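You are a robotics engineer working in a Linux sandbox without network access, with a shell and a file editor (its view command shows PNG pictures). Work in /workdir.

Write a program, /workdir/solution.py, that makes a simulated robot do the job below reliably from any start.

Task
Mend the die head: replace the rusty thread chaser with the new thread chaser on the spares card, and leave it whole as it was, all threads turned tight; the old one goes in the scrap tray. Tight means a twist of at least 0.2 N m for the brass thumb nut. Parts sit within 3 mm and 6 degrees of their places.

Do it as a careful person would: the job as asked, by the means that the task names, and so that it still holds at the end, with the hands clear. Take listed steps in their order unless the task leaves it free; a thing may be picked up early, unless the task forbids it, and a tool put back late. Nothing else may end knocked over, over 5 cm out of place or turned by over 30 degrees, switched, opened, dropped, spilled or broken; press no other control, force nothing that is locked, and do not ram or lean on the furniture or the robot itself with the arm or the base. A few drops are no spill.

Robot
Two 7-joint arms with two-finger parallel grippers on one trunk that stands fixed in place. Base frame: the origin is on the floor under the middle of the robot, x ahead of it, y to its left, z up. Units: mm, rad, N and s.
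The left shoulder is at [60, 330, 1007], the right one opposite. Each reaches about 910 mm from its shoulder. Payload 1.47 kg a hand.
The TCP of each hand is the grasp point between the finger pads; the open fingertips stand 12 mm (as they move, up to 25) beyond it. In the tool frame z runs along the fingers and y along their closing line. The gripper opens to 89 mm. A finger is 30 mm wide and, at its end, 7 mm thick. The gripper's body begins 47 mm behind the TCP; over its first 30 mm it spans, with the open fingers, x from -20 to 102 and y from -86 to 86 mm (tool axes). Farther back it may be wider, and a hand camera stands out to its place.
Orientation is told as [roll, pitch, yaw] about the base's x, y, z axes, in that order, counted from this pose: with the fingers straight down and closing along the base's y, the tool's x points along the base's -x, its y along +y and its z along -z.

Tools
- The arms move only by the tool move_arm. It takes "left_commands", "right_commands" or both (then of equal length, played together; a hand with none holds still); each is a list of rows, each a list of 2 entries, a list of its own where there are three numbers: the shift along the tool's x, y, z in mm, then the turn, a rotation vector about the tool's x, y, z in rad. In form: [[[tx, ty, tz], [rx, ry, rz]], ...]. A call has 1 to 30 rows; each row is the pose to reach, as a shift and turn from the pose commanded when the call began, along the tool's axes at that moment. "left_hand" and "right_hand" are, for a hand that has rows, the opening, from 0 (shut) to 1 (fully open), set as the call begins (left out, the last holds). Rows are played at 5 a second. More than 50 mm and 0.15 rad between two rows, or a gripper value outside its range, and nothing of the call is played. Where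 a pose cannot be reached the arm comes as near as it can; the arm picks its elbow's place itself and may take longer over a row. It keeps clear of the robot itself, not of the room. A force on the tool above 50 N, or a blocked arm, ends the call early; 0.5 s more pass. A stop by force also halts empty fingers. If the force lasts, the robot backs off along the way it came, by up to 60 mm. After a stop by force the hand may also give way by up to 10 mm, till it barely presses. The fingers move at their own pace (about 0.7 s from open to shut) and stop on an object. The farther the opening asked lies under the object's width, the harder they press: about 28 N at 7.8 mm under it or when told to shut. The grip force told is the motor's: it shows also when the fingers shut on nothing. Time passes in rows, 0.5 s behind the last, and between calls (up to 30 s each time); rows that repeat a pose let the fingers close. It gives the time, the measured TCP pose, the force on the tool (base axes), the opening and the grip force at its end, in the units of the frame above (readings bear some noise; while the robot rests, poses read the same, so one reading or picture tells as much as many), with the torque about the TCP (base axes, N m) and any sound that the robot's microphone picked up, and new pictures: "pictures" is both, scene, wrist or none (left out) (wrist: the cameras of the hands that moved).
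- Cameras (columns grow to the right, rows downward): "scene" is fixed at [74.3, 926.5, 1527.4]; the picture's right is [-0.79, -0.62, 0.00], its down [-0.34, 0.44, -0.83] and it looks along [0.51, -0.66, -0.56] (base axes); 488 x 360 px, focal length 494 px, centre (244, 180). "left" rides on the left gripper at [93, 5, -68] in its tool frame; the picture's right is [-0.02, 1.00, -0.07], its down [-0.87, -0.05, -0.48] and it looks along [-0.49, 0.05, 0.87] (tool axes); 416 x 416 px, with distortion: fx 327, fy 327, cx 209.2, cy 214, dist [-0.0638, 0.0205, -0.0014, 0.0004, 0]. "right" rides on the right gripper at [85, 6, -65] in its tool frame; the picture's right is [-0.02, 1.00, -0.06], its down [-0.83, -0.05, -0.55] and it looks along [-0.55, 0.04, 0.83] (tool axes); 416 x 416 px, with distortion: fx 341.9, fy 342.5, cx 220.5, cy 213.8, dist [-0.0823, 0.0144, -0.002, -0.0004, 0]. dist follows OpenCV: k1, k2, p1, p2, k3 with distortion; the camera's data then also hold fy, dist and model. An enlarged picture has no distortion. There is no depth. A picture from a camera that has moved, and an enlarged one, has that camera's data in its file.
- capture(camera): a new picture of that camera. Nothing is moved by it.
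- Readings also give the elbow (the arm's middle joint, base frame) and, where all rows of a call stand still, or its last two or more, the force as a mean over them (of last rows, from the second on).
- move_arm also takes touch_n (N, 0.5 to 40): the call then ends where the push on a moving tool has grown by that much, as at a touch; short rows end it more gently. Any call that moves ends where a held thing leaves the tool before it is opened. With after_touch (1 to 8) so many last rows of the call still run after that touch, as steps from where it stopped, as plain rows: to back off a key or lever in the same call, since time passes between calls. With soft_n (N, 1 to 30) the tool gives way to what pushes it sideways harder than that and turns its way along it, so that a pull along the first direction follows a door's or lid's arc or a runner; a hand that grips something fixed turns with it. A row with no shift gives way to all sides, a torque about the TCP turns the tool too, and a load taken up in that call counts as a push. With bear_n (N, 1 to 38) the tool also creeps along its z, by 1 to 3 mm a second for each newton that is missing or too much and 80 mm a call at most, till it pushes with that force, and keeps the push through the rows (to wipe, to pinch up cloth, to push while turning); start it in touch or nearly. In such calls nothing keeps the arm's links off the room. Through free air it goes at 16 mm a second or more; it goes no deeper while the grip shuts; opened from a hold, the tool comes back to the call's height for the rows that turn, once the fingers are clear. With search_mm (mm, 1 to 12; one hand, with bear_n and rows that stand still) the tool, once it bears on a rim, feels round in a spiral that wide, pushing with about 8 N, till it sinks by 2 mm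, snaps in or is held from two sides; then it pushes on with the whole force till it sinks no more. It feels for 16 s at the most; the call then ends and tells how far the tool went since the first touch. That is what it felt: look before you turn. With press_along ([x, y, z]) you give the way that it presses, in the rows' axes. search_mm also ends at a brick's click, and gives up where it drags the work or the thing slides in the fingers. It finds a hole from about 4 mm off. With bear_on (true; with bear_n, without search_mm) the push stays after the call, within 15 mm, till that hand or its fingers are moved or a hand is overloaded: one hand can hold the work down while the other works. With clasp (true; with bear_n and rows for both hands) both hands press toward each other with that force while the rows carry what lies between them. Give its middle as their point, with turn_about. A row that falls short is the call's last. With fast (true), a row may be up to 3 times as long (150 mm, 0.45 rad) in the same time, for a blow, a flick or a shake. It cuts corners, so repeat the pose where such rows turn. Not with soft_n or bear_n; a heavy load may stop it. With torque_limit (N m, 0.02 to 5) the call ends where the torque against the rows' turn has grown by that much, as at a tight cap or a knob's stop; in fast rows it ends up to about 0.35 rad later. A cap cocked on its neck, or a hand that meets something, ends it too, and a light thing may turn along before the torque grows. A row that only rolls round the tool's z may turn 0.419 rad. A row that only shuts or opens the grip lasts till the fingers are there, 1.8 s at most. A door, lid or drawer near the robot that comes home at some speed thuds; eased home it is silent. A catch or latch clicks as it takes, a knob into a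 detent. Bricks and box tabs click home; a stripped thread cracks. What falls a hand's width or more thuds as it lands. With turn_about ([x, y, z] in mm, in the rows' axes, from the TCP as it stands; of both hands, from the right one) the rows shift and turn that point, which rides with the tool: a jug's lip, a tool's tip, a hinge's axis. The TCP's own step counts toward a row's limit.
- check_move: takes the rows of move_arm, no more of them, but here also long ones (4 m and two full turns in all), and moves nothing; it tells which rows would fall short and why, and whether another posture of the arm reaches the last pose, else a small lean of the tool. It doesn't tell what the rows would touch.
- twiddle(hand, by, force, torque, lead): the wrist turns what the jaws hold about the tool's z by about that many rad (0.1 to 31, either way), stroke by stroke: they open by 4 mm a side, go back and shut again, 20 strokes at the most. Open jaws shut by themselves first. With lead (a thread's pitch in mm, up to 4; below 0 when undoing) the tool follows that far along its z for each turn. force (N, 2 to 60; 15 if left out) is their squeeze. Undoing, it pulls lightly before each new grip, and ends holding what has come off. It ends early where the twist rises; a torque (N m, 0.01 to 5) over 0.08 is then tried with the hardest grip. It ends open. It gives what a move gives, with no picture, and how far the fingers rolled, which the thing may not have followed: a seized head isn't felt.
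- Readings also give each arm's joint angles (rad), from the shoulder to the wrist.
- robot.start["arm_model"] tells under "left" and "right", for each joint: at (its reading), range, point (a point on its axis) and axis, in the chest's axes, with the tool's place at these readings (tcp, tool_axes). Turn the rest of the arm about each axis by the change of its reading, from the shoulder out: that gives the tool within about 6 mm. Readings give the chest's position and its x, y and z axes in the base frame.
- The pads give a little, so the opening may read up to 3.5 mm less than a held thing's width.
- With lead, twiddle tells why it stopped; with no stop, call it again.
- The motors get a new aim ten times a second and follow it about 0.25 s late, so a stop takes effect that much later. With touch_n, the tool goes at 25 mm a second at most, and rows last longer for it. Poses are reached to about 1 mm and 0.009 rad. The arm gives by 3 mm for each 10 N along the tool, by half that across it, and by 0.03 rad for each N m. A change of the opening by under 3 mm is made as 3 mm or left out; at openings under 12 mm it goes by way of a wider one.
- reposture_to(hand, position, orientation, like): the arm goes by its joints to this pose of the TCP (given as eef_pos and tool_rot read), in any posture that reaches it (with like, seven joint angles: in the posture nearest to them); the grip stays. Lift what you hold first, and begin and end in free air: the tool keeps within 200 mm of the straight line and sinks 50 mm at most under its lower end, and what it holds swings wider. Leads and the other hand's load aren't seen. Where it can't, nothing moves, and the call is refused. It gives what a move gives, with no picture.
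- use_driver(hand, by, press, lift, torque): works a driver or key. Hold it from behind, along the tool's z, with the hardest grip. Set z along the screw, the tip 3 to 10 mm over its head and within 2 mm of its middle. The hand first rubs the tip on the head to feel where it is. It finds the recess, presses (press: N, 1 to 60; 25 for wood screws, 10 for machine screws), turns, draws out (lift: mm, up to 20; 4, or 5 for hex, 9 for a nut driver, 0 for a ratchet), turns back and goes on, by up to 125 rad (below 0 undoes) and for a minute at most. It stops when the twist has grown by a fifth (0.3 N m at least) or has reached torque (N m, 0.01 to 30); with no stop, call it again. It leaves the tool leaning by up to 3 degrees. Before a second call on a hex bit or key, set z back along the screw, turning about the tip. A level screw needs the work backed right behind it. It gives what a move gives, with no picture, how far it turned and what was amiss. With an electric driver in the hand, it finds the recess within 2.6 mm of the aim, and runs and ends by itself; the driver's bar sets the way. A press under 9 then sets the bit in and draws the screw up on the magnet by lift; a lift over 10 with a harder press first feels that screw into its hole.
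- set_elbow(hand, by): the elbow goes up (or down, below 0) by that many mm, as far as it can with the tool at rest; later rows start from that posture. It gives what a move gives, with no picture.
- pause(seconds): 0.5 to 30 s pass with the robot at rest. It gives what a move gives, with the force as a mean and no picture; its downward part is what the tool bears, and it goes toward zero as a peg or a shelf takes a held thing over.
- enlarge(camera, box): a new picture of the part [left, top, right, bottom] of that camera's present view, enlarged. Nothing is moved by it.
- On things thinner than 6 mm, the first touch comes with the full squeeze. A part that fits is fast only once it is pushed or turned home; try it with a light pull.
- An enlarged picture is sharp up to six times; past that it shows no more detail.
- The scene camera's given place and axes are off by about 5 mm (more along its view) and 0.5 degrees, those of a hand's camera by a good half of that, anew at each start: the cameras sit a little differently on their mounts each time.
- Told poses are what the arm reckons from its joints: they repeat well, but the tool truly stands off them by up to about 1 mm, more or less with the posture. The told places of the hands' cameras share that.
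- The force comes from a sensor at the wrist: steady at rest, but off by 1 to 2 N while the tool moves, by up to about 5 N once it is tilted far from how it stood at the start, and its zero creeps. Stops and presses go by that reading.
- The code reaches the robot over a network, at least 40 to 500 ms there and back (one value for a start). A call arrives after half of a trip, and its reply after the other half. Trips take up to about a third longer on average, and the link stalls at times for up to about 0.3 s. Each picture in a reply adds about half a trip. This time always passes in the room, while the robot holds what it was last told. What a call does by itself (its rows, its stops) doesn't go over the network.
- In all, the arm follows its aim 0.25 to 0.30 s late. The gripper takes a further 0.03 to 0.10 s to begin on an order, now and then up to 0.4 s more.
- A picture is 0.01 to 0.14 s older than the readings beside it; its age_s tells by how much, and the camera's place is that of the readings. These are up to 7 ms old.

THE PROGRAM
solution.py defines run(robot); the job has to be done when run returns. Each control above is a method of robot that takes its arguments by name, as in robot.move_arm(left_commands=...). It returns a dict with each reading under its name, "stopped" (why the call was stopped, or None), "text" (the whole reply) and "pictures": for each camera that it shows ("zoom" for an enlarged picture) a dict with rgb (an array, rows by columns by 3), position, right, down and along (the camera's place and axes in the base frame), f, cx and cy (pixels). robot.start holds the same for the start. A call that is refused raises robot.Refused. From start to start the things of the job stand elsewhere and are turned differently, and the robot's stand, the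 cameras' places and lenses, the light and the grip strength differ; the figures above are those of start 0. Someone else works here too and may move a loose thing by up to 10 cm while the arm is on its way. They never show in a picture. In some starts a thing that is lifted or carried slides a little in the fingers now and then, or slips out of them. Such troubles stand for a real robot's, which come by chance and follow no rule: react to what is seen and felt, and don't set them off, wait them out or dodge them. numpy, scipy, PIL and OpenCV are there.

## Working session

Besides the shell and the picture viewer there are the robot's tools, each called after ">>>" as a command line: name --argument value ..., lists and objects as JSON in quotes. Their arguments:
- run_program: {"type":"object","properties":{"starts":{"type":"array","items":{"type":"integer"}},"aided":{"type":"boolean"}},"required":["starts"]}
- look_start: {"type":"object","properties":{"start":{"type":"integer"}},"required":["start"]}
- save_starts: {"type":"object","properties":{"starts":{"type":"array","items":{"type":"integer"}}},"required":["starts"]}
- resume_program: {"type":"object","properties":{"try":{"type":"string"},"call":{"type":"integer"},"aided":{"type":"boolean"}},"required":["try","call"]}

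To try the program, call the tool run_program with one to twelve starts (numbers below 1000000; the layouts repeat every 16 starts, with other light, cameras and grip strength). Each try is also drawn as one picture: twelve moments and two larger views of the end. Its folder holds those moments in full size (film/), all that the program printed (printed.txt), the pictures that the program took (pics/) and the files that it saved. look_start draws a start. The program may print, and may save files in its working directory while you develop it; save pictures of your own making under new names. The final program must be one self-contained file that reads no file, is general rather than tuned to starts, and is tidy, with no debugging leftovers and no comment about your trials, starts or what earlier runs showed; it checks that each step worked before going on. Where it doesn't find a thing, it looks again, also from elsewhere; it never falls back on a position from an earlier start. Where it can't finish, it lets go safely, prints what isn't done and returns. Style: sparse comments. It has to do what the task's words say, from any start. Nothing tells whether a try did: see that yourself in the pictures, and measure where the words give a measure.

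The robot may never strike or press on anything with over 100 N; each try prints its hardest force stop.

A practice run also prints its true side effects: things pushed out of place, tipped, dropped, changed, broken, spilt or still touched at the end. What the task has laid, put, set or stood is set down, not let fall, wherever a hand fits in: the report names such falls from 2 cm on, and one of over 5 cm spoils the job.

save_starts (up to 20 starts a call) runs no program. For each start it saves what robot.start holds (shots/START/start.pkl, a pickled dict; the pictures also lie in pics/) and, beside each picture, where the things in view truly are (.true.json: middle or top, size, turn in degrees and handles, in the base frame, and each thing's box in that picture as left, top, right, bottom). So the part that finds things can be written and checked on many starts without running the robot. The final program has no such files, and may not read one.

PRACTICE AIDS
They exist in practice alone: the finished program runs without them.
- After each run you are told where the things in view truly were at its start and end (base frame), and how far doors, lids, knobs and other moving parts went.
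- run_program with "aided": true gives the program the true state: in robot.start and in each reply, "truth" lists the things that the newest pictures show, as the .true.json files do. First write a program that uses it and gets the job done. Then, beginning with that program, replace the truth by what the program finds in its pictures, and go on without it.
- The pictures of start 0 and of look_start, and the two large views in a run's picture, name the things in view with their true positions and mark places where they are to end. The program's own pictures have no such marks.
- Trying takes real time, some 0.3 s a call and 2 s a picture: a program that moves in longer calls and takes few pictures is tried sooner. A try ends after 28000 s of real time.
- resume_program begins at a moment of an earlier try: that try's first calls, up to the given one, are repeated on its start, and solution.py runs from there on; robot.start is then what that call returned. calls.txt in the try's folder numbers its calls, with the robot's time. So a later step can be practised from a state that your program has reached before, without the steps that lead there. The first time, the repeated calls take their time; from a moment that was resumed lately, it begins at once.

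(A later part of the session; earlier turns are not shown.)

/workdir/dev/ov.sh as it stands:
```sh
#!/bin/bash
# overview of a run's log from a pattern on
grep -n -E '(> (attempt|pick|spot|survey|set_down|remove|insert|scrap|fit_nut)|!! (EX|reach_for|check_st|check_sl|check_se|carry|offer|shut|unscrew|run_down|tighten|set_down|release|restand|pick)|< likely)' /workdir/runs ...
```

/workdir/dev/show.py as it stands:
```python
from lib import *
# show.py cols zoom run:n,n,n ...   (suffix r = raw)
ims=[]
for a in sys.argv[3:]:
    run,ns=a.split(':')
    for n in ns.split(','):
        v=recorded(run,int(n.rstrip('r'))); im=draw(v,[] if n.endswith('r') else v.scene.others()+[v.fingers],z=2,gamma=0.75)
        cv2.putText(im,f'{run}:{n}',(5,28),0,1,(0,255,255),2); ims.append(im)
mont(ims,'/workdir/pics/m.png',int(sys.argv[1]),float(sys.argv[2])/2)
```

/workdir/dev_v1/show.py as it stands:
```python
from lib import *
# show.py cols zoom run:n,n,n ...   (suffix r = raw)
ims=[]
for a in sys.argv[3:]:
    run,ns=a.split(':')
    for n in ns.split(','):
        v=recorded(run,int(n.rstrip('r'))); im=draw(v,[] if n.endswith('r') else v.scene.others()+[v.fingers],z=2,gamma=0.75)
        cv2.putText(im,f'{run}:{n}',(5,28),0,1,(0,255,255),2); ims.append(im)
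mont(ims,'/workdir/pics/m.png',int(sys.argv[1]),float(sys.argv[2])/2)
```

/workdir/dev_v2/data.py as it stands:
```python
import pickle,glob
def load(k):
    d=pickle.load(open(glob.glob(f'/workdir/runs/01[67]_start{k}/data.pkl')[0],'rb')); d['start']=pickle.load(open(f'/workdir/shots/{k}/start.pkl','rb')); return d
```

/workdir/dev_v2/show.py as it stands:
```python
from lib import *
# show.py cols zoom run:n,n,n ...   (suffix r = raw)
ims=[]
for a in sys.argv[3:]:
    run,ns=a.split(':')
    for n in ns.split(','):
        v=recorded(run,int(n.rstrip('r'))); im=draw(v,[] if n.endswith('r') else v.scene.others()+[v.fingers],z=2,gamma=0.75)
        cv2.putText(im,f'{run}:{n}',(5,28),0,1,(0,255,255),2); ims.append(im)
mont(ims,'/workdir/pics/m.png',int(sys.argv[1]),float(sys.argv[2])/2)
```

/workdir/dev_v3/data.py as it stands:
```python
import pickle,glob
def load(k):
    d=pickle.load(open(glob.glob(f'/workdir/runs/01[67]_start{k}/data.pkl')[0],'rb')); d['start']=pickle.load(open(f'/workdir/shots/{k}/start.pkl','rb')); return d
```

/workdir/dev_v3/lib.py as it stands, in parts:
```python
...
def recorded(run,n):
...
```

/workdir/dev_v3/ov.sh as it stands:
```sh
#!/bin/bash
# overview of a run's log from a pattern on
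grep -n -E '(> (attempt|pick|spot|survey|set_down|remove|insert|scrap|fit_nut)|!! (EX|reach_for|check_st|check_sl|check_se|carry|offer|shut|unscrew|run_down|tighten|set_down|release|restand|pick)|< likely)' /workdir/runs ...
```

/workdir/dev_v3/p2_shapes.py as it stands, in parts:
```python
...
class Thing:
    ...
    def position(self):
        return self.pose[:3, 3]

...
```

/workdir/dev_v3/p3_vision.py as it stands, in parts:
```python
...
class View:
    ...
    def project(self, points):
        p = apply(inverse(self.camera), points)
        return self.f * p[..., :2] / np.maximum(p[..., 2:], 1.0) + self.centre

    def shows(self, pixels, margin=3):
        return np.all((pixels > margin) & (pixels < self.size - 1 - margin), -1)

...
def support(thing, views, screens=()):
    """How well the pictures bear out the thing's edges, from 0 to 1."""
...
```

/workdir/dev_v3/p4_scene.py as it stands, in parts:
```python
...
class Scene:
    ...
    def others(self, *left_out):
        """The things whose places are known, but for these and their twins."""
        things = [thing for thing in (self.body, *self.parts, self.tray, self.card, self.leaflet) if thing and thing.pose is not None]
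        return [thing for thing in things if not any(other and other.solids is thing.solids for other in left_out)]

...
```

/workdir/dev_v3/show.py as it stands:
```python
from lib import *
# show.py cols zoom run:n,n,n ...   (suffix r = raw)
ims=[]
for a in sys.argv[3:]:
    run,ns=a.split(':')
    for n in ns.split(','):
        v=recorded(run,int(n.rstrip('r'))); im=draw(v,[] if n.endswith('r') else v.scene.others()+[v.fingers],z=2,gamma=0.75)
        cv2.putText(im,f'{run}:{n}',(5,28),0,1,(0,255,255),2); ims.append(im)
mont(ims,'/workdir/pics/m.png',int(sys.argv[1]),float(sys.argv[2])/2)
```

>>> run_program --starts '[11,12,1,3,4,5]'

```text
start 11: the program ran to its end; ended at 1205 s after 595 calls; force stops 0; side effects: none; picture: runs/025_start11/film.png
truly, at the start (base frame, mm): die head body middle [679.0, 16.0, 763.0], turned -75.0 degrees; thread chaser middle [592.0, -46.0, 744.0], turned -64.0 degrees; thread chaser middle [658.0, 28.0, 768.0], turned 150.0 degrees; die head cover middle [679.0, 16.0, 787.0], turned -75.0 degrees; brass thumb nut middle [670.0, 52.0, 797.0], turned 4.0 degrees; brass thumb nut middle [689.0, -21.0, 797.0], turned 33.0 degrees; scrap tray top [626.0, 230.0, 737.0], turned -103.0 degrees; scrap tray middle [626.0, 230.0, 745.0], turned -103.0 degrees; spares card middle [692.0, -143.0, 736.0], turned -111.0 degrees
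truly, at the end (base frame, mm): die head body middle [679.0, 15.0, 763.0], turned -75.0 degrees; thread chaser middle [667.0, -6.0, 768.0], turned -120.0 degrees; thread chaser middle [701.0, 3.0, 768.0], turned -30.0 degrees; thread chaser middle [658.0, 28.0, 768.0], turned 150.0 degrees; die head cover middle [679.0, 15.0, 787.0], turned -76.0 degrees; brass thumb nut middle [670.0, 52.0, 796.0], turned -15.0 degrees; brass thumb nut middle [689.0, -21.0, 796.0], turned 42.0 degrees; rusty thread chaser middle [627.0, 230.0, 743.0], turned -59.0 degrees; scrap tray top [625.0, 233.0, 737.0], turned -102.0 degrees; scrap tray middle [625.0, 233.0, 745.0], turned -102.0 degrees; spares card middle [692.0, -143.0, 736.0], turned -111.0 degrees
EXERCISE drop rusty thread chaser [-22. 125.  35.]
mishap: the rusty thread chaser slipped out of the fingers
EXERCISE drop new thread chaser [-25. -36.  70.]
mishap: the new thread chaser slipped out of the fingers
EXERCISE drag new thread chaser [ 18. -17.  -0.]
done: the die head is mended

start 12: the program ran to its end; ended at 1820 s after 1085 calls; force stops 0; side effects: none; picture: runs/025_start12/film.png
truly, at the start (base frame, mm): die head body middle [660.0, 27.0, 759.0], turned -124.0 degrees; thread chaser middle [631.0, -85.0, 741.0], turned -54.0 degrees; die head cover middle [660.0, 27.0, 783.0], turned -124.0 degrees; brass thumb nut middle [681.0, 58.0, 793.0], turned -177.0 degrees; brass thumb nut middle [640.0, -4.0, 794.0], turned 165.0 degrees; rusty thread chaser middle [656.0, 51.0, 765.0], turned 101.0 degrees; scrap tray top [607.0, 179.0, 734.0], turned -59.0 degrees; scrap tray middle [607.0, 179.0, 742.0], turned -59.0 degrees; spares card middle [619.0, -159.0, 733.0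], turned -95.0 degrees; leaflet middle [887.0, 50.0, 857.0], turned -93.0 degrees
truly, at the end (base frame, mm): die head body middle [660.0, 27.0, 759.0], turned -124.0 degrees; thread chaser middle [665.0, 2.0, 765.0], turned -79.0 degrees; thread chaser middle [684.0, 31.0, 765.0], turned 11.0 degrees; die head cover middle [660.0, 27.0, 783.0], turned -125.0 degrees; brass thumb nut middle [681.0, 57.0, 792.0], turned 32.0 degrees; brass thumb nut middle [639.0, -4.0, 792.0], turned -51.0 degrees; rusty thread chaser middle [603.0, 193.0, 740.0], turned 10.0 degrees; scrap tray top [599.0, 192.0, 734.0], turned -59.0 degrees; scrap tray middle [599.0, 192.0, 742.0], turned -59.0 degrees; spares card middle [619.0, -159.0, 733.0], turned -95.0 degrees
EXERCISE drop thumb nut [40. 75. 54.]
mishap: the thumb nut slipped out of the fingers
EXERCISE drag thumb nut [-2.  4. -0.]
EXERCISE drop thumb nut [-39. -50.  70.]
mishap: the thumb nut slipped out of the fingers
EXERCISE drop cover [19. 82. 69.]
mishap: the cover slipped out of the fingers
EXERCISE drop rusty thread chaser [-52. 152.  30.]
mishap: the rusty thread chaser slipped out of the fingers
EXERCISE drop cover [ 3. 14. 70.]
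mishap: the cover slipped out of the fingers
mishap: the thumb nut is not where it was
mishap: the thumb nut is no longer under the hand
EXERCISE drop thumb nut [ 13. -79.  47.]
mishap: the thumb nut slipped out of the fingers
done: the die head is mended

start 1: the program ran to its end; ended at 1256 s after 712 calls; force stops 0; side effects: none; picture: runs/025_start1/film.png
truly, at the start (base frame, mm): die head body middle [671.0, 36.0, 774.0], turned -124.0 degrees; thread chaser middle [646.0, 31.0, 780.0], turned -169.0 degrees; thread chaser middle [654.0, -231.0, 754.0], turned 71.0 degrees; thread chaser middle [666.0, 61.0, 780.0], turned 101.0 degrees; die head cover middle [671.0, 36.0, 799.0], turned -124.0 degrees; brass thumb nut middle [693.0, 68.0, 808.0], turned -17.0 degrees; brass thumb nut middle [649.0, 4.0, 808.0], turned -33.0 degrees; scrap tray top [663.0, 190.0, 748.0], turned -106.0 degrees; spares card middle [609.0, -146.0, 747.0], turned -99.0 degrees; scrap tray middle [663.0, 190.0, 756.0], turned -106.0 degrees
truly, at the end (base frame, mm): die head body middle [671.0, 36.0, 774.0], turned -124.0 degrees; thread chaser middle [646.0, 31.0, 779.0], turned -170.0 degrees; thread chaser middle [696.0, 40.0, 780.0], turned 9.0 degrees; thread chaser middle [666.0, 61.0, 779.0], turned 100.0 degrees; die head cover middle [670.0, 36.0, 799.0], turned -125.0 degrees; brass thumb nut middle [693.0, 68.0, 807.0], turned -11.0 degrees; brass thumb nut middle [649.0, 4.0, 808.0], turned 46.0 degrees; rusty thread chaser middle [666.0, 192.0, 764.0], turned 28.0 degrees; scrap tray top [663.0, 190.0, 748.0], turned -106.0 degrees; spares card middle [609.0, -146.0, 747.0], turned -99.0 degrees; scrap tray middle [663.0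, 190.0, 756.0], turned -106.0 degrees
EXERCISE drop thumb nut [-46. -78.  49.]
mishap: the thumb nut slipped out of the fingers
EXERCISE drag thumb nut [ -8. -18.   0.]
EXERCISE drop rusty thread chaser [ 3. 25. 72.]
mishap: the rusty thread chaser slipped out of the fingers
EXERCISE drop new thread chaser [ -20. -211.   30.]
mishap: the new thread chaser slipped out of the fingers
EXERCISE drop cover [-0.  1. 71.]
mishap: the cover slipped out of the fingers
done: the die head is mended

start 3: the program ran to its end; ended at 1365 s after 720 calls; force stops 0; side effects: none; picture: runs/025_start3/film.png
truly, at the start (base frame, mm): die head body middle [666.0, 125.0, 778.0], turned -9.0 degrees; thread chaser middle [588.0, -48.0, 759.0], turned 99.0 degrees; die head cover middle [666.0, 125.0, 802.0], turned -9.0 degrees; brass thumb nut middle [629.0, 131.0, 811.0], turned -49.0 degrees; brass thumb nut middle [703.0, 119.0, 810.0], turned 73.0 degrees; rusty thread chaser middle [646.0, 111.0, 783.0], turned -144.0 degrees; scrap tray top [625.0, 357.0, 753.0], turned -76.0 degrees; spares card middle [696.0, -75.0, 752.0], turned -49.0 degrees; scrap tray middle [625.0, 357.0, 761.0], turned -76.0 degrees
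truly, at the end (base frame, mm): die head body middle [666.0, 125.0, 778.0], turned -9.0 degrees; thread chaser middle [686.0, 140.0, 783.0], turned 36.0 degrees; thread chaser middle [651.0, 145.0, 783.0], turned 126.0 degrees; die head cover middle [666.0, 125.0, 802.0], turned -9.0 degrees; brass thumb nut middle [629.0, 131.0, 810.0], turned 85.0 degrees; brass thumb nut middle [703.0, 119.0, 810.0], turned -154.0 degrees; rusty thread chaser middle [627.0, 358.0, 763.0], turned 36.0 degrees; scrap tray top [625.0, 357.0, 753.0], turned -76.0 degrees; scrap tray middle [625.0, 357.0, 761.0], turned -76.0 degrees
EXERCISE drop thumb nut [16. 79. 49.]
mishap: the thumb nut slipped out of the fingers
EXERCISE drag thumb nut [-25.  -1.   1.]
mishap: the fingers met something beside the rusty thread chaser
EXERCISE drop new thread chaser [-21. -16.  58.]
mishap: the new thread chaser slipped out of the fingers
EXERCISE drop thumb nut [36. -5. 74.]
mishap: the thumb nut slipped out of the fingers
done: the die head is mended

start 4: the program ran to its end; ended at 1535 s after 720 calls; force stops 0; side effects: none; picture: runs/025_start4/film.png
truly, at the start (base frame, mm): die head body middle [624.0, -6.0, 773.0], turned -85.0 degrees; thread chaser middle [700.0, -160.0, 753.0], turned -109.0 degrees; die head cover middle [624.0, -6.0, 798.0], turned -85.0 degrees; brass thumb nut middle [620.0, 33.0, 807.0], turned -85.0 degrees; brass thumb nut middle [627.0, -45.0, 807.0], turned -85.0 degrees; scrap tray top [677.0, 210.0, 747.0], turned 136.0 degrees; scrap tray middle [677.0, 210.0, 755.0], turned 136.0 degrees; spares card middle [624.0, -125.0, 746.0], turned -101.0 degrees; leaflet middle [892.0, 86.0, 867.0], turned -100.0 degrees
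truly, at the end (base frame, mm): die head body middle [624.0, -6.0, 773.0], turned -85.0 degrees; thread chaser middle [607.0, -26.0, 779.0], turned -130.0 degrees; thread chaser middle [643.0, -22.0, 779.0], turned -40.0 degrees; die head cover middle [623.0, -6.0, 798.0], turned -84.0 degrees; brass thumb nut middle [620.0, 33.0, 807.0], turned -33.0 degrees; brass thumb nut middle [627.0, -45.0, 807.0], turned -46.0 degrees; rusty thread chaser middle [678.0, 211.0, 752.0], turned -172.0 degrees; scrap tray top [677.0, 210.0, 747.0], turned 136.0 degrees; scrap tray middle [677.0, 210.0, 755.0], turned 136.0 degrees; spares card middle [624.0, -126.0, 746.0], turned -101.0 degrees
EXERCISE drop thumb nut [ -18. -157.   30.]
mishap: the thumb nut slipped out of the fingers
EXERCISE drop cover [-16. 121.  56.]
mishap: the cover slipped out of the fingers
EXERCISE drop rusty thread chaser [ 1. 44. 72.]
mishap: the rusty thread chaser slipped out of the fingers
EXERCISE drop new thread chaser [ 13. -68.  72.]
mishap: the new thread chaser slipped out of the fingers
EXERCISE drag new thread chaser [25. -8.  0.]
mishap: the new thread chaser is no longer under the hand
EXERCISE drop cover [-1. -0. 72.]
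mishap: the cover slipped out of the fingers
done: the die head is mended

start 5: the program ran to its end; ended at 1652 s after 838 calls; force stops 0; side effects: none; picture: runs/025_start5/film.png
truly, at the start (base frame, mm): die head body middle [686.0, -42.0, 774.0], turned -96.0 degrees; thread chaser middle [667.0, -58.0, 780.0], turned -141.0 degrees; thread chaser middle [574.0, -56.0, 756.0], turned 53.0 degrees; die head cover middle [686.0, -42.0, 798.0], turned -96.0 degrees; brass thumb nut middle [690.0, -5.0, 809.0], turned 108.0 degrees; brass thumb nut middle [682.0, -79.0, 808.0], turned -114.0 degrees; scrap tray top [629.0, 161.0, 750.0], turned -124.0 degrees; scrap tray middle [629.0, 161.0, 758.0], turned -124.0 degrees; spares card middle [627.0, -214.0, 749.0], turned -98.0 degrees
truly, at the end (base frame, mm): die head body middle [686.0, -42.0, 774.0], turned -96.0 degrees; thread chaser middle [666.0, -57.0, 780.0], turned -142.0 degrees; thread chaser middle [701.0, -61.0, 780.0], turned -51.0 degrees; thread chaser middle [705.0, -26.0, 780.0], turned 38.0 degrees; die head cover middle [686.0, -42.0, 798.0], turned -96.0 degrees; brass thumb nut middle [690.0, -5.0, 807.0], turned 50.0 degrees; brass thumb nut middle [682.0, -79.0, 807.0], turned -4.0 degrees; rusty thread chaser middle [633.0, 162.0, 760.0], turned 39.0 degrees; scrap tray top [629.0, 161.0, 750.0], turned -124.0 degrees; spares card middle [627.0, -214.0, 749.0], turned -98.0 degrees; scrap tray middle [629.0, 161.0, 758.0], turned -124.0 degrees
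EXERCISE drop thumb nut [-17.  85.  47.]
mishap: the thumb nut slipped out of the fingers
EXERCISE drop new thread chaser [-58.   0.  47.]
mishap: the new thread chaser slipped out of the fingers
EXERCISE drag new thread chaser [-24.   2.   0.]
mishap: something is in the way of the new thread chaser
mishap: the thumb nut is not where it was
mishap: the thumb nut is not where it was
done: the die head is mended
```

```bash
cd /workdir/dev && ./ov.sh 025_start3 150 | sed -n 1,40p; grep -n "met something" -B14 ../runs/025_start3/log.txt | head -40 | cut -c1-210
```

```text
1: > attempt 
22: > survey
73: < likely_places ([589.64 -47.78 759.25],[653.62  76.63 758.32],[570.85 352.29 760.25],[598.73 431.44 764.4 ],[ 812.95 -140.23  767.83]) cpu 17.8
74: > spot new ch [589.64 -47.78 759.25] (0.00,1.10,2.20)
108: > attempt  nut@[630.0 131.5 799.9 y171.1 t0.0]
111: > remove nut@[630.0 131.5 799.9 y171.1 t0.0]
187: > set_down [630.0 224.0 748.4 y160.2 t0.0] 3.50
199: > attempt  nut@[703.4 120.0 799.1 y-8.9 t0.0]
202: > remove nut@[703.4 120.0 799.1 y-8.9 t0.0]
280: !! EXERCISE nut [16. 79. 49.]
282: !! carry ('the nut slipped out of the fingers')
305: > spot nut@[683.2 205.8 797.6 y160.7 t0.0] [683.16 205.85 808.83] (0.00,1.10,2.20)
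354: > remove nut@[709.6 244.5 755.9 y13.7 t67.6]
365: > spot nut@[709.6 244.5 755.9 y13.7 t67.6] [719.18 248.37 760.2 ] (0.00,1.10,2.20)
397: > pick nut@[687.2 239.8 756.4 y76.1 t67.6] (left,G[-13.1 3.0 26.2 y167.3 t117.0]w25.7h6.0,[680.0 218.0 748.7 y-1.3 t0.0])
425: > set_down [680.0 218.0 748.7 y-1.3 t0.0]
439: > attempt  cover@[666.8 125.8 793.4 y171.2 t0.0]
442: > remove cover@[666.8 125.8 793.4 y171.2 t0.0]
447: > pick cover@[666.8 125.8 793.4 y171.2 t0.0] (left,G[0.0 0.0 31.6 y-150.0 t180.0]w37.2h6.0,[652.0 12.0 748.7 y171.2 t0.0])
473: > set_down [652.0 12.0 748.7 y171.2 t0.0]
485: > attempt 
503: > attempt  rusty ch@[645.0 109.8 773.2 y-144.1 t0.0]
506: > scrap rusty ch@[645.0 109.8 773.2 y-144.1 t0.0]
508: > pick rusty ch@[645.0 109.8 773.2 y-144.1 t0.0] (left,G[0.0 0.0 37.5 y180.0 t180.0]w11.0h6.0,[624.0 357.1 752.9 y-144.1 t0.0])
519: !! reach_for ('the fingers met something beside the rusty ch')
520: !! pick ('the fingers met something beside the rusty ch')
543: > spot rusty ch@[644.2 109.3 773.8 y-144.4 t0.0] [646.16 110.68 783.93] (0.00,1.10,2.20)
573: > scrap rusty ch@[644.7 109.3 773.4 y-144.0 t0.0]
575: > pick rusty ch@[644.7 109.3 773.4 y-144.0 t0.0] (left,G[0.0 0.0 37.5 y-0.0 t180.0]w11.0h6.0,[627.8 359.9 752.9 y36.0 t0.0])
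600: > set_down [627.8 359.9 752.9 y36.0 t0.0] 7
608: > attempt  new ch@[588.3 -45.6 749.2 y99.1 t0.0]
612: > insert new ch@[588.3 -45.6 749.2 y99.1 t0.0]
614: > pick new ch@[588.3 -45.6 749.2 y99.1 t0.0] (left,G[0.0 0.0 37.5 y-0.0 t180.0]w11.0h6.0,[645.0 109.8 773.1 y-143.9 t0.0])
637: !! EXERCISE new ch [-21. -16.  58.]
639: !! carry ('the new ch slipped out of the fingers')
640: !! offer ('the new ch slipped out of the fingers')
662: > spot new ch@[645.3 109.9 806.2 y-144.0 t0.0] [647.18 111.32 816.4 ] (0.00,1.10,2.20)
694: > insert new ch@[646.3 100.9 784.5 y-144.5 t0.0]
696: > pick new ch@[646.3 100.9 784.5 y-144.5 t0.0] (left,G[0.0 0.0 37.5 y180.0 t180.0]w11.0h6.0,[645.1 109.6 773.0 y-143.9 t0.0])
770: > attempt  cover@[652.6 11.7 748.2 y171.4 t0.0]
505-     527 l 9 [409.6 340.9 998.7 y17.3 t179.7] e [-0.4  0.9 -1.3] F [-0.3  0.   0. ] M 0.0 w 80.4 j [-1.8  1.   2.2]   
506-   > scrap rusty thread chaser@[645.0 109.8 773.2 y-144.1 t0.0]
507-     > fetch rusty thread chaser@[645.0 109.8 773.2 y-144.1 t0.0] 
508-       > pick rusty thread chaser@[645.0 109.8 773.2 y-144.1 t0.0] (left,G[0.0 0.0 37.5 y180.0 t180.0]w11.0h6.0,[624.0 357.1 752.9 y-144.1 t0.0])
509-         > reach_for rusty thread chaser@[645.0 109.8 773.2 y-144.1 t0.0] left G[0.0 0.0 37.5 y180.0 t180.0]w11.0h6.0
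510-           529 l 4 [559.4 341.6 998.5 y17.3 t179.7] e [-0.6  1.6 -1.5] F [-0.8  0.2  0.1] M -0.01 w 80.4 j [-1.3  0.8  1.7]   
511-           532 l 8 [645.1 110.6 879.9 y35.9 t179.9] e [ 0.1  0.8 -0.6] F [-0.4  0.   0.1] M -0.01 w 28.5 j [-0.4  1.   1.2]   
512-           look 47
513-           support rusty thread chaser@[644.5 109.5 773.3 y-144.4 t0.0] s0.950 (v47) 0.95
514-           534 l 6 [644.3 109.5 825.0 y35.9 t179.9] e [-0.2  0.  -0.6] F [-0.6 -0.3 -0.2] M -0.01 w 16.5 j [-0.4  1.   1.1]   
515-           look 48
516-           support rusty thread chaser@[644.3 109.4 773.5 y-144.5 t0.0] s0.950 (v48) 0.93
517-           536 l 4 [644.4 109.8 825.3 y35.9 t180.0] e [ 0.1  0.4 -0.6] F [-0.6 -0.4 -0.1] M -0.01 w 16.5 j [-0.4  1.   1.1] {'touch_n': 5}  
518-           538 l 8 [644.0 109.8 816.2 y35.9 t179.9] e [0. 0. 0.] F [-0.5 -0.1  1. ] M -0.01 w 16.5 j [-0.4  1.   1.1] {'touch_n': 5} row 5 (left hand): the force on the tool changed by as much as w 
519:           !! reach_for Trouble('the fingers met something beside the rusty thread chaser')
520:         !! pick Trouble('the fingers met something beside the rusty thread chaser')
521:       !! fetch Trouble('the fingers met something beside the rusty thread chaser')
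522:     !! scrap Trouble('the fingers met something beside the rusty thread chaser')
```

```bash
cd /workdir/dev && ./ov.sh 025_start5 150 | tail -42; grep -n "> drag" -A12 ../runs/025_start12/log.txt | cut -c1-200
```

```text
490: > scrap rusty ch@[705.5 -24.9 769.6 y39.3 t0.0]
492: > pick rusty ch@[705.5 -24.9 769.6 y39.3 t0.0] (right,G[-1.6 0.0 39.5 y180.0 t165.7]w10.9h6.0,[633.4 163.4 748.6 y39.3 t0.0])
521: > set_down [633.4 163.4 748.6 y39.3 t0.0] 7
528: > attempt  new ch@[574.5 -54.7 745.5 y53.2 t0.0]
532: > insert new ch@[574.5 -54.7 745.5 y53.2 t0.0]
534: > pick new ch@[574.5 -54.7 745.5 y53.2 t0.0] (right,G[-0.7 0.0 38.6 y180.0 t173.1]w10.9h6.0,[705.3 -24.9 769.8 y38.9 t0.0])
556: !! EXERCISE new ch [-58.   0.  47.]
558: !! carry ('the new ch slipped out of the fingers')
559: !! offer ('the new ch slipped out of the fingers')
581: > spot new ch@[626.9 -42.1 792.1 y47.7 t1.0] [625.3  -43.8  802.15] (0.00,1.10,2.20)
638: > insert new ch@[587.1 -68.4 751.0 y-99.1 t90.0]
647: > spot new ch@[587.1 -68.4 751.0 y-99.1 t90.0] [596.62 -72.32 751.  ] (0.00,1.10,2.20)
691: > pick new ch@[563.0 -66.2 751.3 y80.8 t90.0] (right,G[-23.3 20.3 10.1 y63.0 t90.0]w20.2h3.5,[687.6 -151.4 759.1 y110.8 t90.0])
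716: > set_down [687.6 -151.4 759.1 y110.8 t90.0]
733: > pick new ch@[687.7 -151.3 759.5 y112.7 t90.0] (left,G[-30.3 0.0 30.0 y-0.0 t144.0]w10.9h2.4,[683.9 -149.4 745.6 y-37.3 t0.0])
762: > set_down [683.9 -149.4 745.6 y-37.3 t0.0]
766: !! restand ('something is in the way of the new ch')
781: > set_down [683.9 -149.4 745.6 y-37.1 t0.0] 3.50
811: > spot new ch@[684.0 -148.9 747.6 y-36.5 t0.0] [ 682.09 -147.55  757.66] (0.00,1.10,2.20)
844: > insert new ch@[682.9 -149.3 745.2 y-36.6 t0.0]
846: > pick new ch@[682.9 -149.3 745.2 y-36.6 t0.0] (right,G[-0.7 0.0 38.6 y180.0 t173.1]w10.9h6.0,[705.5 -25.2 769.4 y38.9 t0.0])
920: > attempt  cover@[580.6 43.6 745.5 y116.0 t0.0]
923: > insert cover@[580.6 43.6 745.5 y116.0 t0.0]
925: > pick cover@[580.6 43.6 745.5 y116.0 t0.0] (right,G[0.0 0.0 31.5 y-150.0 t180.0]w36.8h6.0,[684.7 -42.0 789.9 y83.9 t0.0])
1017: > attempt  nut@[680.8 37.7 746.8 y-127.9 t0.0]
1020: > fit_nut nut@[680.8 37.7 746.8 y-127.9 t0.0]
1024: > pick nut@[680.8 37.7 746.8 y-127.9 t0.0] (right,G[0.3 -0.5 39.8 y120.0 t174.3]w25.4h6.0,[688.6 -5.2 795.3 y-127.9 t0.0])
1030: !! reach_for ('the nut is not where it was')
1031: !! pick ('the nut is not where it was')
1053: > spot nut@[680.8 37.7 746.8 y-127.9 t0.0] [680.76  37.66 757.86] (0.00,1.10,2.20)
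1105: > fit_nut nut@[757.3 72.0 753.5 y-173.2 t67.6]
1112: > pick nut@[757.3 72.0 753.5 y-173.2 t67.6] (left,G[-12.8 -1.5 30.2 y6.7 t144.0]w25.4h4.9,[664.0 56.0 745.4 y0.2 t0.0])
1135: > set_down [664.0 56.0 745.4 y0.2 t0.0]
1149: > pick nut@[663.1 55.7 746.9 y2.0 t0.0] (right,G[-0.5 -0.3 39.8 y30.0 t174.3]w25.4h6.0,[688.5 -5.3 795.2 y-58.0 t0.0])
1355: > attempt  nut@[630.2 -126.1 746.8 y157.6 t0.0]
1358: > fit_nut nut@[630.2 -126.1 746.8 y157.6 t0.0]
1362: > pick nut@[630.2 -126.1 746.8 y157.6 t0.0] (right,G[0.0 0.0 38.8 y180.0 t180.0]w25.4h6.0,[680.8 -78.5 795.2 y157.6 t0.0])
1368: !! reach_for ('the nut is not where it was')
1369: !! pick ('the nut is not where it was')
1391: > spot nut@[630.2 -126.1 746.8 y157.6 t0.0] [ 630.2  -126.06  757.87] (0.00,1.10,2.20)
1419: > fit_nut nut@[627.2 -125.0 745.6 y139.0 t0.0]
1423: > pick nut@[627.2 -125.0 745.6 y139.0 t0.0] (right,G[0.0 0.0 38.8 y-120.0 t180.0]w25.4h6.0,[680.7 -78.5 795.1 y109.0 t0.0])
264:     > drag thumb nut@[697.2 82.5 737.7 y9.4 t67.6]
265-       268 l 4 [560.8 339.8 1000.0 y17.1 t179.8] e [ 0.8 -0.2  0. ] F [ 0.5 -0.1  0.1] M 0.0 w 79.9 j [-1.3  0.8  1.7]   
266-       271 l 9 [710.2 85.3 861.2 y-0.3 t173.1] e [-0.2 -0.  -1.1] F [ 0.3 -0.2 -0.2] M -0.01 w 0.0 j [-0.2  1.1  1.1]   
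267-       273 l 5 [710.0 85.3 796.4 y-0.3 t173.1] e [-0.4 -0.   0.2] F [0.2 0.1 0. ] M -0.01 w 0.0 j [-0.2  1.2  1.1]   
268-       276 l 11 [709.4 84.5 781.7 y-0.3 t173.1] e [0. 0. 0.] F [0.6 0.3 0.7] M -0.01 w 0.0 j [-0.2  1.2  1.1] {'touch_n': 3.5} row 11 (left hand): the force on the tool changed by as much as  
269-       278 l 11 [724.6 105.3 781.3 y-0.2 t173.0] e [0. 0. 0.] F [-0.7  0.1  4.3] M 0.01 w 0.0 j [-0.2  1.2  1.1] {'bear_n': 5}  
270-       280 l 4 [724.9 105.4 798.1 y-0.3 t173.1] e [ 0.3  0.1 -3.2] F [ 0.2 -0.1  0. ] M -0.01 w 0.0 j [-0.2  1.2  1.1]   
271-     > locate thumb nut@[697.2 82.5 737.7 y9.4 t67.6]
272-       > spot thumb nut@[697.2 82.5 737.7 y9.4 t67.6] [707.39  84.3  741.99] (0.00,1.10,2.20)
273-         > look_round [707.39  84.3  743.26] 125 61.50 (0.00,1.10,2.20)
274-           281 l 4 [724.9 105.8 859.1 y-0.2 t173.1] e [ 0.3  0.5 -3.2] F [ 0.3  0.2 -0.2] M 0.0 w 0.0 j [-0.2  1.1  1.1]   
275-           283 l 5 [688.5 91.7 864.0 y-20.7 t174.2] e [ 0.2  0.1 -2.8] F [0.2 0.  0. ] M 0.0 w 79.7 j [-0.3  1.1  1.2]   
276-           look 24
```

```bash
cd /workdir/dev && export OMP_NUM_THREADS=1 && cat > t_b.py <<'E'
from lib import *
run=sys.argv[1]; idx=int(sys.argv[2])
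n=0
while True:
    try: v=recorded(run,n)
    except IndexError: break
    p=v.scene.parts[idx]
    if p.pose is not None and v.shows(v.project(p.middle),10): print(n,p.position.round(),round(support(p,[v],v.scene.others(p,v.scene.leaflet)),2),end=' | ')
    n+=1
E
python3 t_b.py 025_start5 1; echo; python3 t_b.py 025_start5 2; echo; grep -n -E "look [0-9]+|> (attempt|pick|drag|set_down)" ../runs/025_start5/log.txt | sed -E 's/ +/ /g; s/@.*//' | tr '\n' ';' | sed -E 's/[0-9]+: look//g' | cut -c1-2500
```

```text
6 [691.  -5. 795.] 0.53 | 8 [691.  -5. 795.] 0.69 | 9 [691.  -5. 795.] 0.78 | 10 [691.  -5. 795.] 0.36 | 11 [691.  -5. 795.] 0.48 | 12 [691.  -5. 795.] 0.33 | 16 [689.  -5. 797.] 0.79 | 17 [689.  -5. 798.] 0.83 | 18 [689.  -4. 812.] 0.59 | 21 [668.  43. 793.] 0.18 | 22 [668.  43. 793.] 0.03 | 23 [668.  43. 793.] 0.08 | 32 [681.  38. 747.] 0.1 | 34 [681.  38. 747.] 0.42 | 44 [681.  38. 747.] 0.01 | 66 [681.  38. 747.] 0.01 | 74 [681.  38. 747.] 0.01 | 76 [681.  38. 747.] 0.02 | 78 [681.  38. 747.] 0.03 | 81 [681.  38. 747.] 0.07 | 87 [681.  38. 747.] 0.02 | 89 [681.  38. 747.] 0.01 | 90 [681.  38. 747.] 0.02 | 92 [681.  38. 747.] 0.02 | 93 [681.  38. 747.] 0.03 | 94 [681.  38. 747.] 0.02 | 95 [757.  72. 754.] 0.91 | 96 [757.  72. 754.] 0.89 | 97 [757.  72. 754.] 0.79 | 98 [757.  72. 754.] 0.52 | 99 [757.  71. 754.] 0.86 | 100 [757.  71. 754.] 0.9 | 101 [664.  56. 777.] 0.94 | 102 [664.  56. 747.] 0.97 | 103 [663.  56. 747.] 0.47 | 104 [662.  56. 746.] 0.94 | 105 [662.  56. 746.] 0.94 | 106 [688.  -5. 814.] 0.91 | 107 [688.  -5. 814.] 0.96 | 108 [688.  -5. 814.] 0.91 | 109 [688.  -5. 814.] 0.96 | 110 [690.  -4. 796.] 0.33 | 111 [690.  -4. 796.] 0.3 | 113 [689.  -5. 795.] 0.77 | 114 [689.  -5. 795.] 0.95 | 121 [689.  -5. 795.] 0.89 | 123 [689.  -5. 795.] 0.75 | 125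 [689.  -5. 795.] 0.93 | 126 [689.  -5. 795.] 0.91 | 
5 [683. -80. 795.] 0.54 | 6 [683. -80. 795.] 0.52 | 8 [683. -80. 795.] 0.77 | 9 [683. -80. 795.] 0.75 | 10 [683. -80. 795.] 0.4 | 11 [683. -80. 795.] 0.41 | 12 [683. -80. 795.] 0.33 | 19 [681. -78. 797.] 0.96 | 20 [681. -78. 797.] 0.94 | 24 [681. -78. 797.] 0.8 | 25 [681. -78. 797.] 0.98 | 26 [681. -78. 813.] 0.58 | 27 [ 629. -126.  776.] 0.93 | 28 [ 630. -126.  746.] 0.72 | 29 [ 630. -126.  747.] 0.45 | 30 [ 630. -126.  747.] 0.47 | 31 [ 630. -126.  747.] 0.46 | 35 [ 630. -126.  747.] 0.44 | 45 [ 630. -126.  747.] 0.44 | 47 [ 630. -126.  747.] 0.45 | 48 [ 630. -126.  747.] 0.46 | 49 [ 630. -126.  747.] 0.73 | 50 [ 630. -126.  747.] 0.51 | 51 [ 630. -126.  747.] 0.44 | 52 [ 630. -126.  747.] 0.6 | 53 [ 630. -126.  747.] 0.47 | 54 [ 630. -126.  747.] 0.52 | 59 [ 630. -126.  747.] 0.76 | 65 [ 630. -126.  747.] 0.57 | 67 [ 630. -126.  747.] 0.38 | 68 [ 630. -126.  747.] 0.25 | 69 [ 630. -126.  747.] 0.27 | 70 [ 630. -126.  747.] 0.48 | 74 [ 630. -126.  747.] 0.0 | 76 [ 630. -126.  747.] 0.0 | 79 [ 630. -126.  747.] 0.33 | 83 [ 630. -126.  747.] 0.35 | 84 [ 630. -126.  747.] 0.34 | 85 [ 630. -126.  747.] 0.37 | 86 [ 630. -126.  747.] 0.35 | 88 [ 630. -126.  747.] 0.35 | 91 [ 630. -126.  747.] 0.35 | 111 [ 630. -126.  747.] 0.35 | 112 [ 630. -126.  747.] 0.43 | 114 [ 630. -126.  747.] 0.35 | 115 [ 630. -126.  747.] 0.23 | 116 [ 630. -126.  747.] 0.26 | 117 [ 630. -126.  747.] 0.36 | 118 [ 627. -125.  746.] 0.94 | 119 [ 627. -125.  746.] 0.78 | 120 [ 627. -125.  745.] 0.92 | 121 [681. -79. 814.] 0.92 | 122 [681. -79. 814.] 0.96 | 123 [680. -79. 813.] 0.94 | 124 [680. -79. 813.] 0.96 | 125 [681. -78. 795.] 0.85 | 126 [681. -78. 795.] 0.58 | 
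1: > attempt ; 0; 1; 2; 3; 4; 5; 6; 7; 8; 9; 10; 11; 12; 13; 14; 15;111: > attempt thumb nut; 16; 17; 18; 19; 20; 21; 22; 23;310: > attempt thumb nut; 24; 25; 26; 27;413: > set_down [630.0 -126.0 745.7 y158.4 t0.0] 3.50; 28;425: > attempt cover;433: > pick cover; 29; 30; 31; 32;457: > set_down [580.0 44.0 745.7 y113.9 t0.0]; 33;469: > attempt ; 34; 35;487: > attempt rusty thread chaser;492: > pick rusty thread chaser; 36; 37; 38; 39; 40;521: > set_down [633.4 163.4 748.6 y39.3 t0.0] 7;528: > attempt new thread chaser;534: > pick new thread chaser; 41; 42; 43; 44; 45; 46; 47; 48; 49; 50; 51;640: > drag new thread chaser; 52; 53; 54;691: > pick new thread chaser; 55; 56; 57; 58;716: > set_down [687.6 -151.4 759.1 y110.8 t90.0]; 59;733: > pick new thread chaser; 60; 61; 62; 63;762: > set_down [683.9 -149.4 745.6 y-37.3 t0.0]; 64;781: > set_down [683.9 -149.4 745.6 y-37.1 t0.0] 3.50; 65; 66; 67; 68; 69; 70;846: > pick new thread chaser; 71; 72; 73; 74; 75; 76; 77; 78; 79;920: > attempt cover;925: > pick cover; 80; 81; 82; 83; 84; 85; 86; 87; 88;1017: > attempt thumb nut;1024: > pick thumb nut; 89; 90; 91; 92; 93; 94; 95; 96; 97;1112: > pick thumb nut; 98; 99; 100; 101;1135: > set_down [664.0 56.0 745.4 y0.2 t0.0]; 102;1149: > pick thumb nut; 103; 104; 105; 106; 107; 108; 109; 110; 111;1355: > attempt thumb nut;1362: > pick thumb nut; 112; 113; 114; 115; 116; 117;1423: > pick thumb nut; 118; 119; 120; 121; 122; 123; 124; 125; 126;
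```

```bash
cd /workdir/dev && export OMP_NUM_THREADS=1 && sed -n '413,424p' ../runs/025_start5/log.txt | cut -c1-170; sed -n '1362,1368p' ../runs/025_start5/log.txt | cut -c1-170; sed -n '225,310p' ../runs/025_start5/log.txt | grep -E "discover|recogn|spot" | cut -c1-170; python3 show.py 4 0.9 025_start5:21r,23r,32,34,28,29,112,115
```

```text
       > set_down [630.0 -126.0 745.7 y158.4 t0.0] 3.50
         546 r 1 [630.5 -125.3 813.8 y26.6 t179.7] e [-0.5  0.2  0.8] F [ 0.   0.  -0.1] M 0.0 w 26.0 j [-0.5  1.2  1.3]   
         549 r 13 [630.9 -125.3 785.8 y26.6 t179.7] e [0. 0. 0.] F [0.3 0.2 0.7] M -0.01 w 26.0 j [-0.5  1.2  1.3] {'touch_n': 3.5} row 12 (right hand): the force on the 
         > release thumb nut@[629.8 -125.6 746.5 y158.4 t0.0]
           550 r 1 [630.8 -125.3 785.8 y26.6 t179.7] e [-0.1  0.   0. ] F [0.2 0.  0.3] M 0.0 w 34.4 j [-0.5  1.2  1.3]   
           551 r 3 [630.8 -125.5 800.0 y26.6 t179.7] e [-0.1 -0.1 -0.2] F [ 0.1 -0.1  0.1] M -0.01 w 34.4 j [-0.5  1.2  1.3] {'touch_n': 15}  
       < set_down True cpu 0.0
       > check_standing thumb nut@[629.8 -125.6 746.5 y158.4 t0.0]
         553 r 5 [630.8 -125.5 878.1 y26.6 t179.7] e [-0.1 -0.1  0.4] F [0.  0.2 0.3] M -0.01 w 34.4 j [-0.5  1.1  1.4]   
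         554 r 2 [630.7 -125.3 877.9 y26.6 t179.7] e [-0.4  0.3  0.2] F [-0.1  0.1  0.4] M -0.01 w 46.5 j [-0.5  1.1  1.4]   
         look 28
         support thumb nut@[630.2 -126.1 746.8 y157.6 t0.0] s0.941 (v28) 0.97
       > pick thumb nut@[630.2 -126.1 746.8 y157.6 t0.0] (right,G[0.0 0.0 38.8 y180.0 t180.0]w25.4h6.0,[680.8 -78.5 795.2 y157.6 t0.0])
         > reach_for thumb nut@[630.2 -126.1 746.8 y157.6 t0.0] right G[0.0 0.0 38.8 y180.0 t180.0]w25.4h6.0
           1440 r 4 [561.1 -341.2 1000.4 y-17.1 t179.7] e [ 1.1 -1.2  0.4] F [-0.2 -0.4  0.5] M 0.01 w 80.1 j [-1.3  0.4  1.5]   
           1442 r 7 [630.3 -126.9 877.3 y-22.2 t179.9] e [ 0.1 -0.8 -0.1] F [ 0.  -0.6  0.4] M -0.01 w 45.9 j [-0.4  0.8  1. ]   
           look 112
           support thumb nut@[630.3 -126.1 746.8 y157.2 t0.0] s0.941 (v112) 0.43
           !! reach_for Trouble('the thumb nut is not where it was')
     > spot thumb nut@[668.2 43.4 792.5 y90.1 t0.0] [668.18  43.42 803.62] (0.00,1.10,2.20)
       > discover thumb nut@[668.2 43.4 792.5 y90.1 t0.0] (v21,v22,v23) [668.18  43.42 758.73]
         > recognise thumb nut@[668.2 43.4 792.5 y90.1 t0.0] thumb nut@[680.7 38.0 746.7 y-121.4 t0.8] (v21,v22,v23)
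         < recognise True cpu 0.5
       < discover True cpu 4.1
     < spot True cpu 4.3
```

View /workdir/pics/m.png

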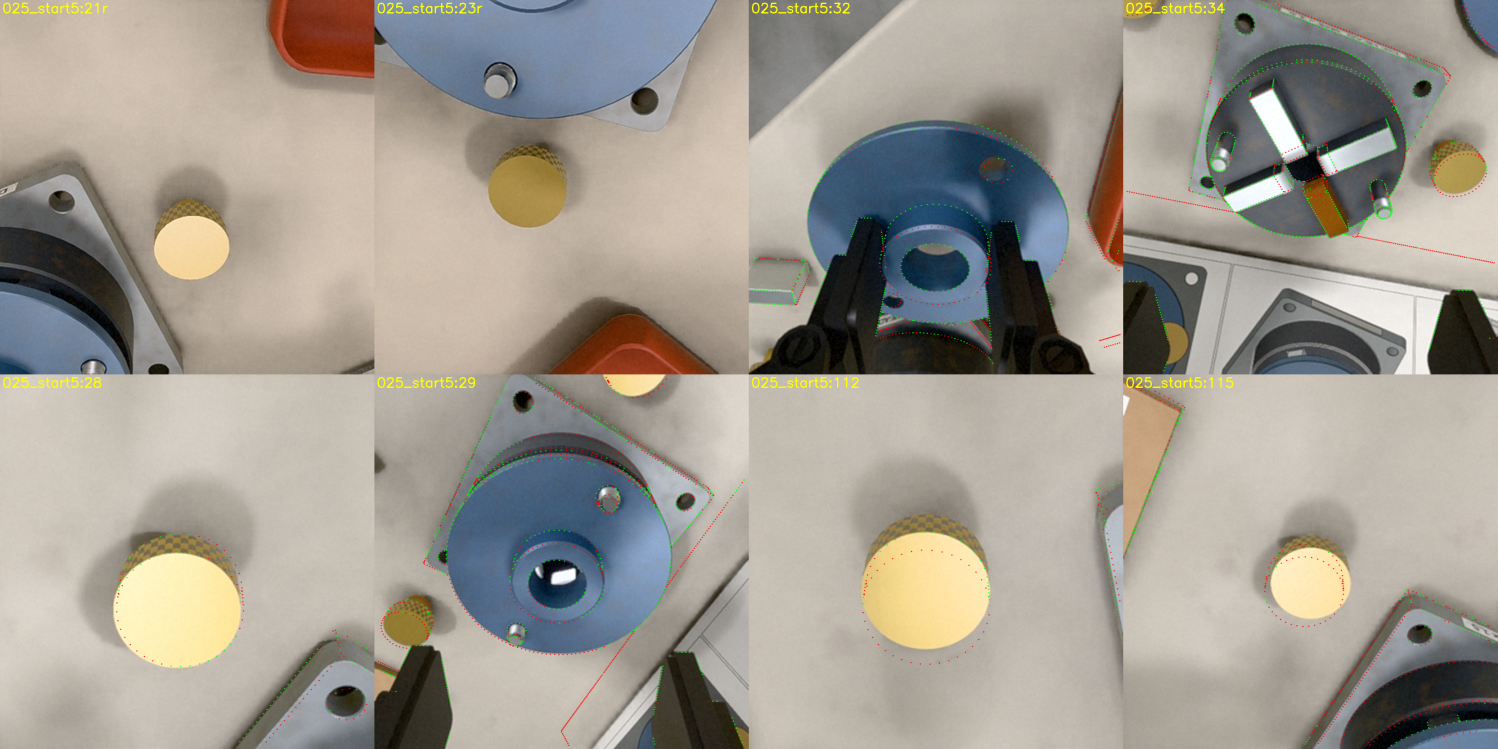

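```bash
cd /workdir/dev && export OMP_NUM_THREADS=1 && sed -n '503,523p;755,790p' ../runs/025_start5/log.txt | grep -v support| cut -c1-150 | sed -E 's/ +/ /g'; python3 show.py 4 0.9 025_start5:35,36,39,44,61,63,64,65
```

```text
 617 r 3 [705.3 -25.4 824.2 y-141.3 t165.6] e [0.8 0. 0.9] F [-0.2 0.1 0.4] M -0.01 w 16.0 j [-0.1 1. 0.8] {'touch_n': 5} 
 619 r 8 [705.7 -25.9 809.5 y-141.3 t165.6] e [ 0.7 -0.3 0.4] F [-0.2 0. 0.3] M 0.0 w 16.0 j [-0.1 1. 0.8] {'touch_n': 5} 
 620 r 3 [704.7 -26.0 808.7 y-141.4 t165.5] e [ 0.2 -0.6 -0.2] F [0. 0.2 0.3] M -0.01 w 16.0 j [-0.1 1. 0.8] {'touch_n': 5} 
 622 r 1 [704.8 -26.1 808.6 y-141.4 t165.5] e [-0.2 -0.5 -0.5] F [-0.2 0.1 0.3] M -0.01 w 11.2 j [-0.1 1. 0.8] 
 > take rusty thread chaser@[706.2 -24.6 769.6 y38.7 t0.0]
 look 38
 624 r 5 [704.4 -25.8 826.9 y-141.4 t165.5] e [-0.6 -0.2 -0.2] F [-0.1 0. -0.3] M -0.02 w 11.2 j [-0.1 1. 0.8] {'touch_n': 25} 
 < fetch [633.4 163.4 748.6 y39.3 t0.0] cpu 0.6
 > carry [633.4 163.4 748.6 y39.3 t0.0]
 625 r 2 [705.3 -25.6 853.4 y-141.4 t165.5] e [ 0.3 -0. 0.5] F [-0.3 0.2 -0.4] M -0.02 w 11.2 j [-0.1 1. 0.8] 
 629 r 16 [631.8 161.9 814.6 y-141.0 t165.6] e [ 0.1 -0.1 0.2] F [-0.2 0. 0. ] M -0.01 w 11.2 j [0.4 1.1 0.7] 
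 look 39
 > check_slide
 look 40
 > set_down [633.4 163.4 748.6 y39.3 t0.0] 7
 630 r 1 [632.2 162.7 816.0 y-140.9 t166.2] e [-0.4 -0. 0.2] F [0. 0.1 0.1] M -0.01 w 11.2 j [0.4 1.2 0.7] 
 634 r 13 [633.3 163.5 788.4 y-140.9 t166.1] e [0. 0. 0.] F [0.1 0.4 0.8] M -0.02 w 11.2 j [0.4 1.2 0.7] {'touch_n': 3.5} row 13 (right hand): t
 843 l 23 [656.6 -129.2 801.7 y-36.9 t144.1] e [-1.3 0.4 -3.3] F [0.2 0.2 0.7] M 0.0 w 11.2 j [0.1 1. 0.7] 
 > check_slide
 look 63
 > set_down [683.9 -149.4 745.6 y-37.3 t0.0]
 845 l 1 [656.6 -129.2 798.9 y-36.8 t144.1] e [-1.3 0.4 -3.8] F [0.2 0.4 0.6] M -0.01 w 11.2 j [0.1 1. 0.7] 
 847 l 13 [656.8 -129.2 778.9 y-36.8 t144.2] e [0. 0. 0.] F [0.3 0.5 1.5] M 0.0 w 11.2 j [0.1 1.1 0.7] {'touch_n': 3.5} row 6 (left hand): t
 < set_down False cpu 0.0
 !! restand Trouble('something is in the way of the new thread chaser')
 !! fetch Trouble('something is in the way of the new thread chaser')
 !! insert Trouble('something is in the way of the new thread chaser')
 > free_hand
 848 l 3 [657.0 -129.3 779.2 y-36.8 t144.1] e [ 0.2 -0.1 0.3] F [0.1 0.4 0.6] M -0.01 w 11.2 j [0.1 1.1 0.7] 
 > park
 > carry [683.9 -149.4 745.6 y-37.1 t0.0]
 849 l 2 [656.7 -128.9 805.6 y-36.8 t144.1] e [-0.3 0.4 0.7] F [0.1 1. 0.7] M -0.06 w 11.2 j [0.1 1. 0.7] 
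 850 l 2 [657.0 -130.0 805.2 y-37.1 t143.9] e [-0.8 -0.3 0.3] F [0. 0.4 0.6] M -0.01 w 11.2 j [0.1 1. 0.7] 
 > check_slide
 look 64
 > set_down [683.9 -149.4 745.6 y-37.1 t0.0] 3.50
 852 l 1 [656.7 -129.9 802.4 y-37.1 t143.9] e [-1.1 -0.2 -0.3] F [0. 0.6 0.6] M -0.02 w 11.2 j [0.1 1. 0.7] 
 854 l 13 [658.1 -130.2 776.6 y-37.1 t143.9] e [0. 0. 0.] F [0.7 0.6 2.1] M -0.03 w 11.2 j [0.2 1.1 0.6] {'touch_n': 3.5} row 11 (left hand): 
 > release new thread chaser@[684.2 -149.9 747.5 y-37.1 t0.0]
 856 l 1 [657.5 -130.2 776.7 y-37.1 t143.9] e [-0.6 0. 0.1] F [0.1 0.3 1.2] M -0.01 w 19.3 j [0.2 1.1 0.6] 
 858 l 6 [657.6 -129.1 803.7 y-37.1 t143.9] e [-0.5 1.1 0.4] F [0. 0.7 0.9] M -0.02 w 19.3 j [0.1 1. 0.7] {'touch_n': 15} 
 < set_down True cpu 0.0
 > check_standing new thread chaser@[684.2 -149.9 747.5 y-37.1 t0.0]
 860 l 5 [657.2 -130.1 877.6 y-37.0 t143.9] e [-0.9 0.1 0. ] F [0.3 0.8 1.1] M -0.06 w 19.3 j [0.1 0.9 0.8] 
 861 l 2 [629.0 -108.7 877.9 y-37.1 t143.9] e [-0.9 0.2 0.3] F [0. 0.7 1.4] M -0.04 w 31.1 j [0. 0.8 0.8] 
```

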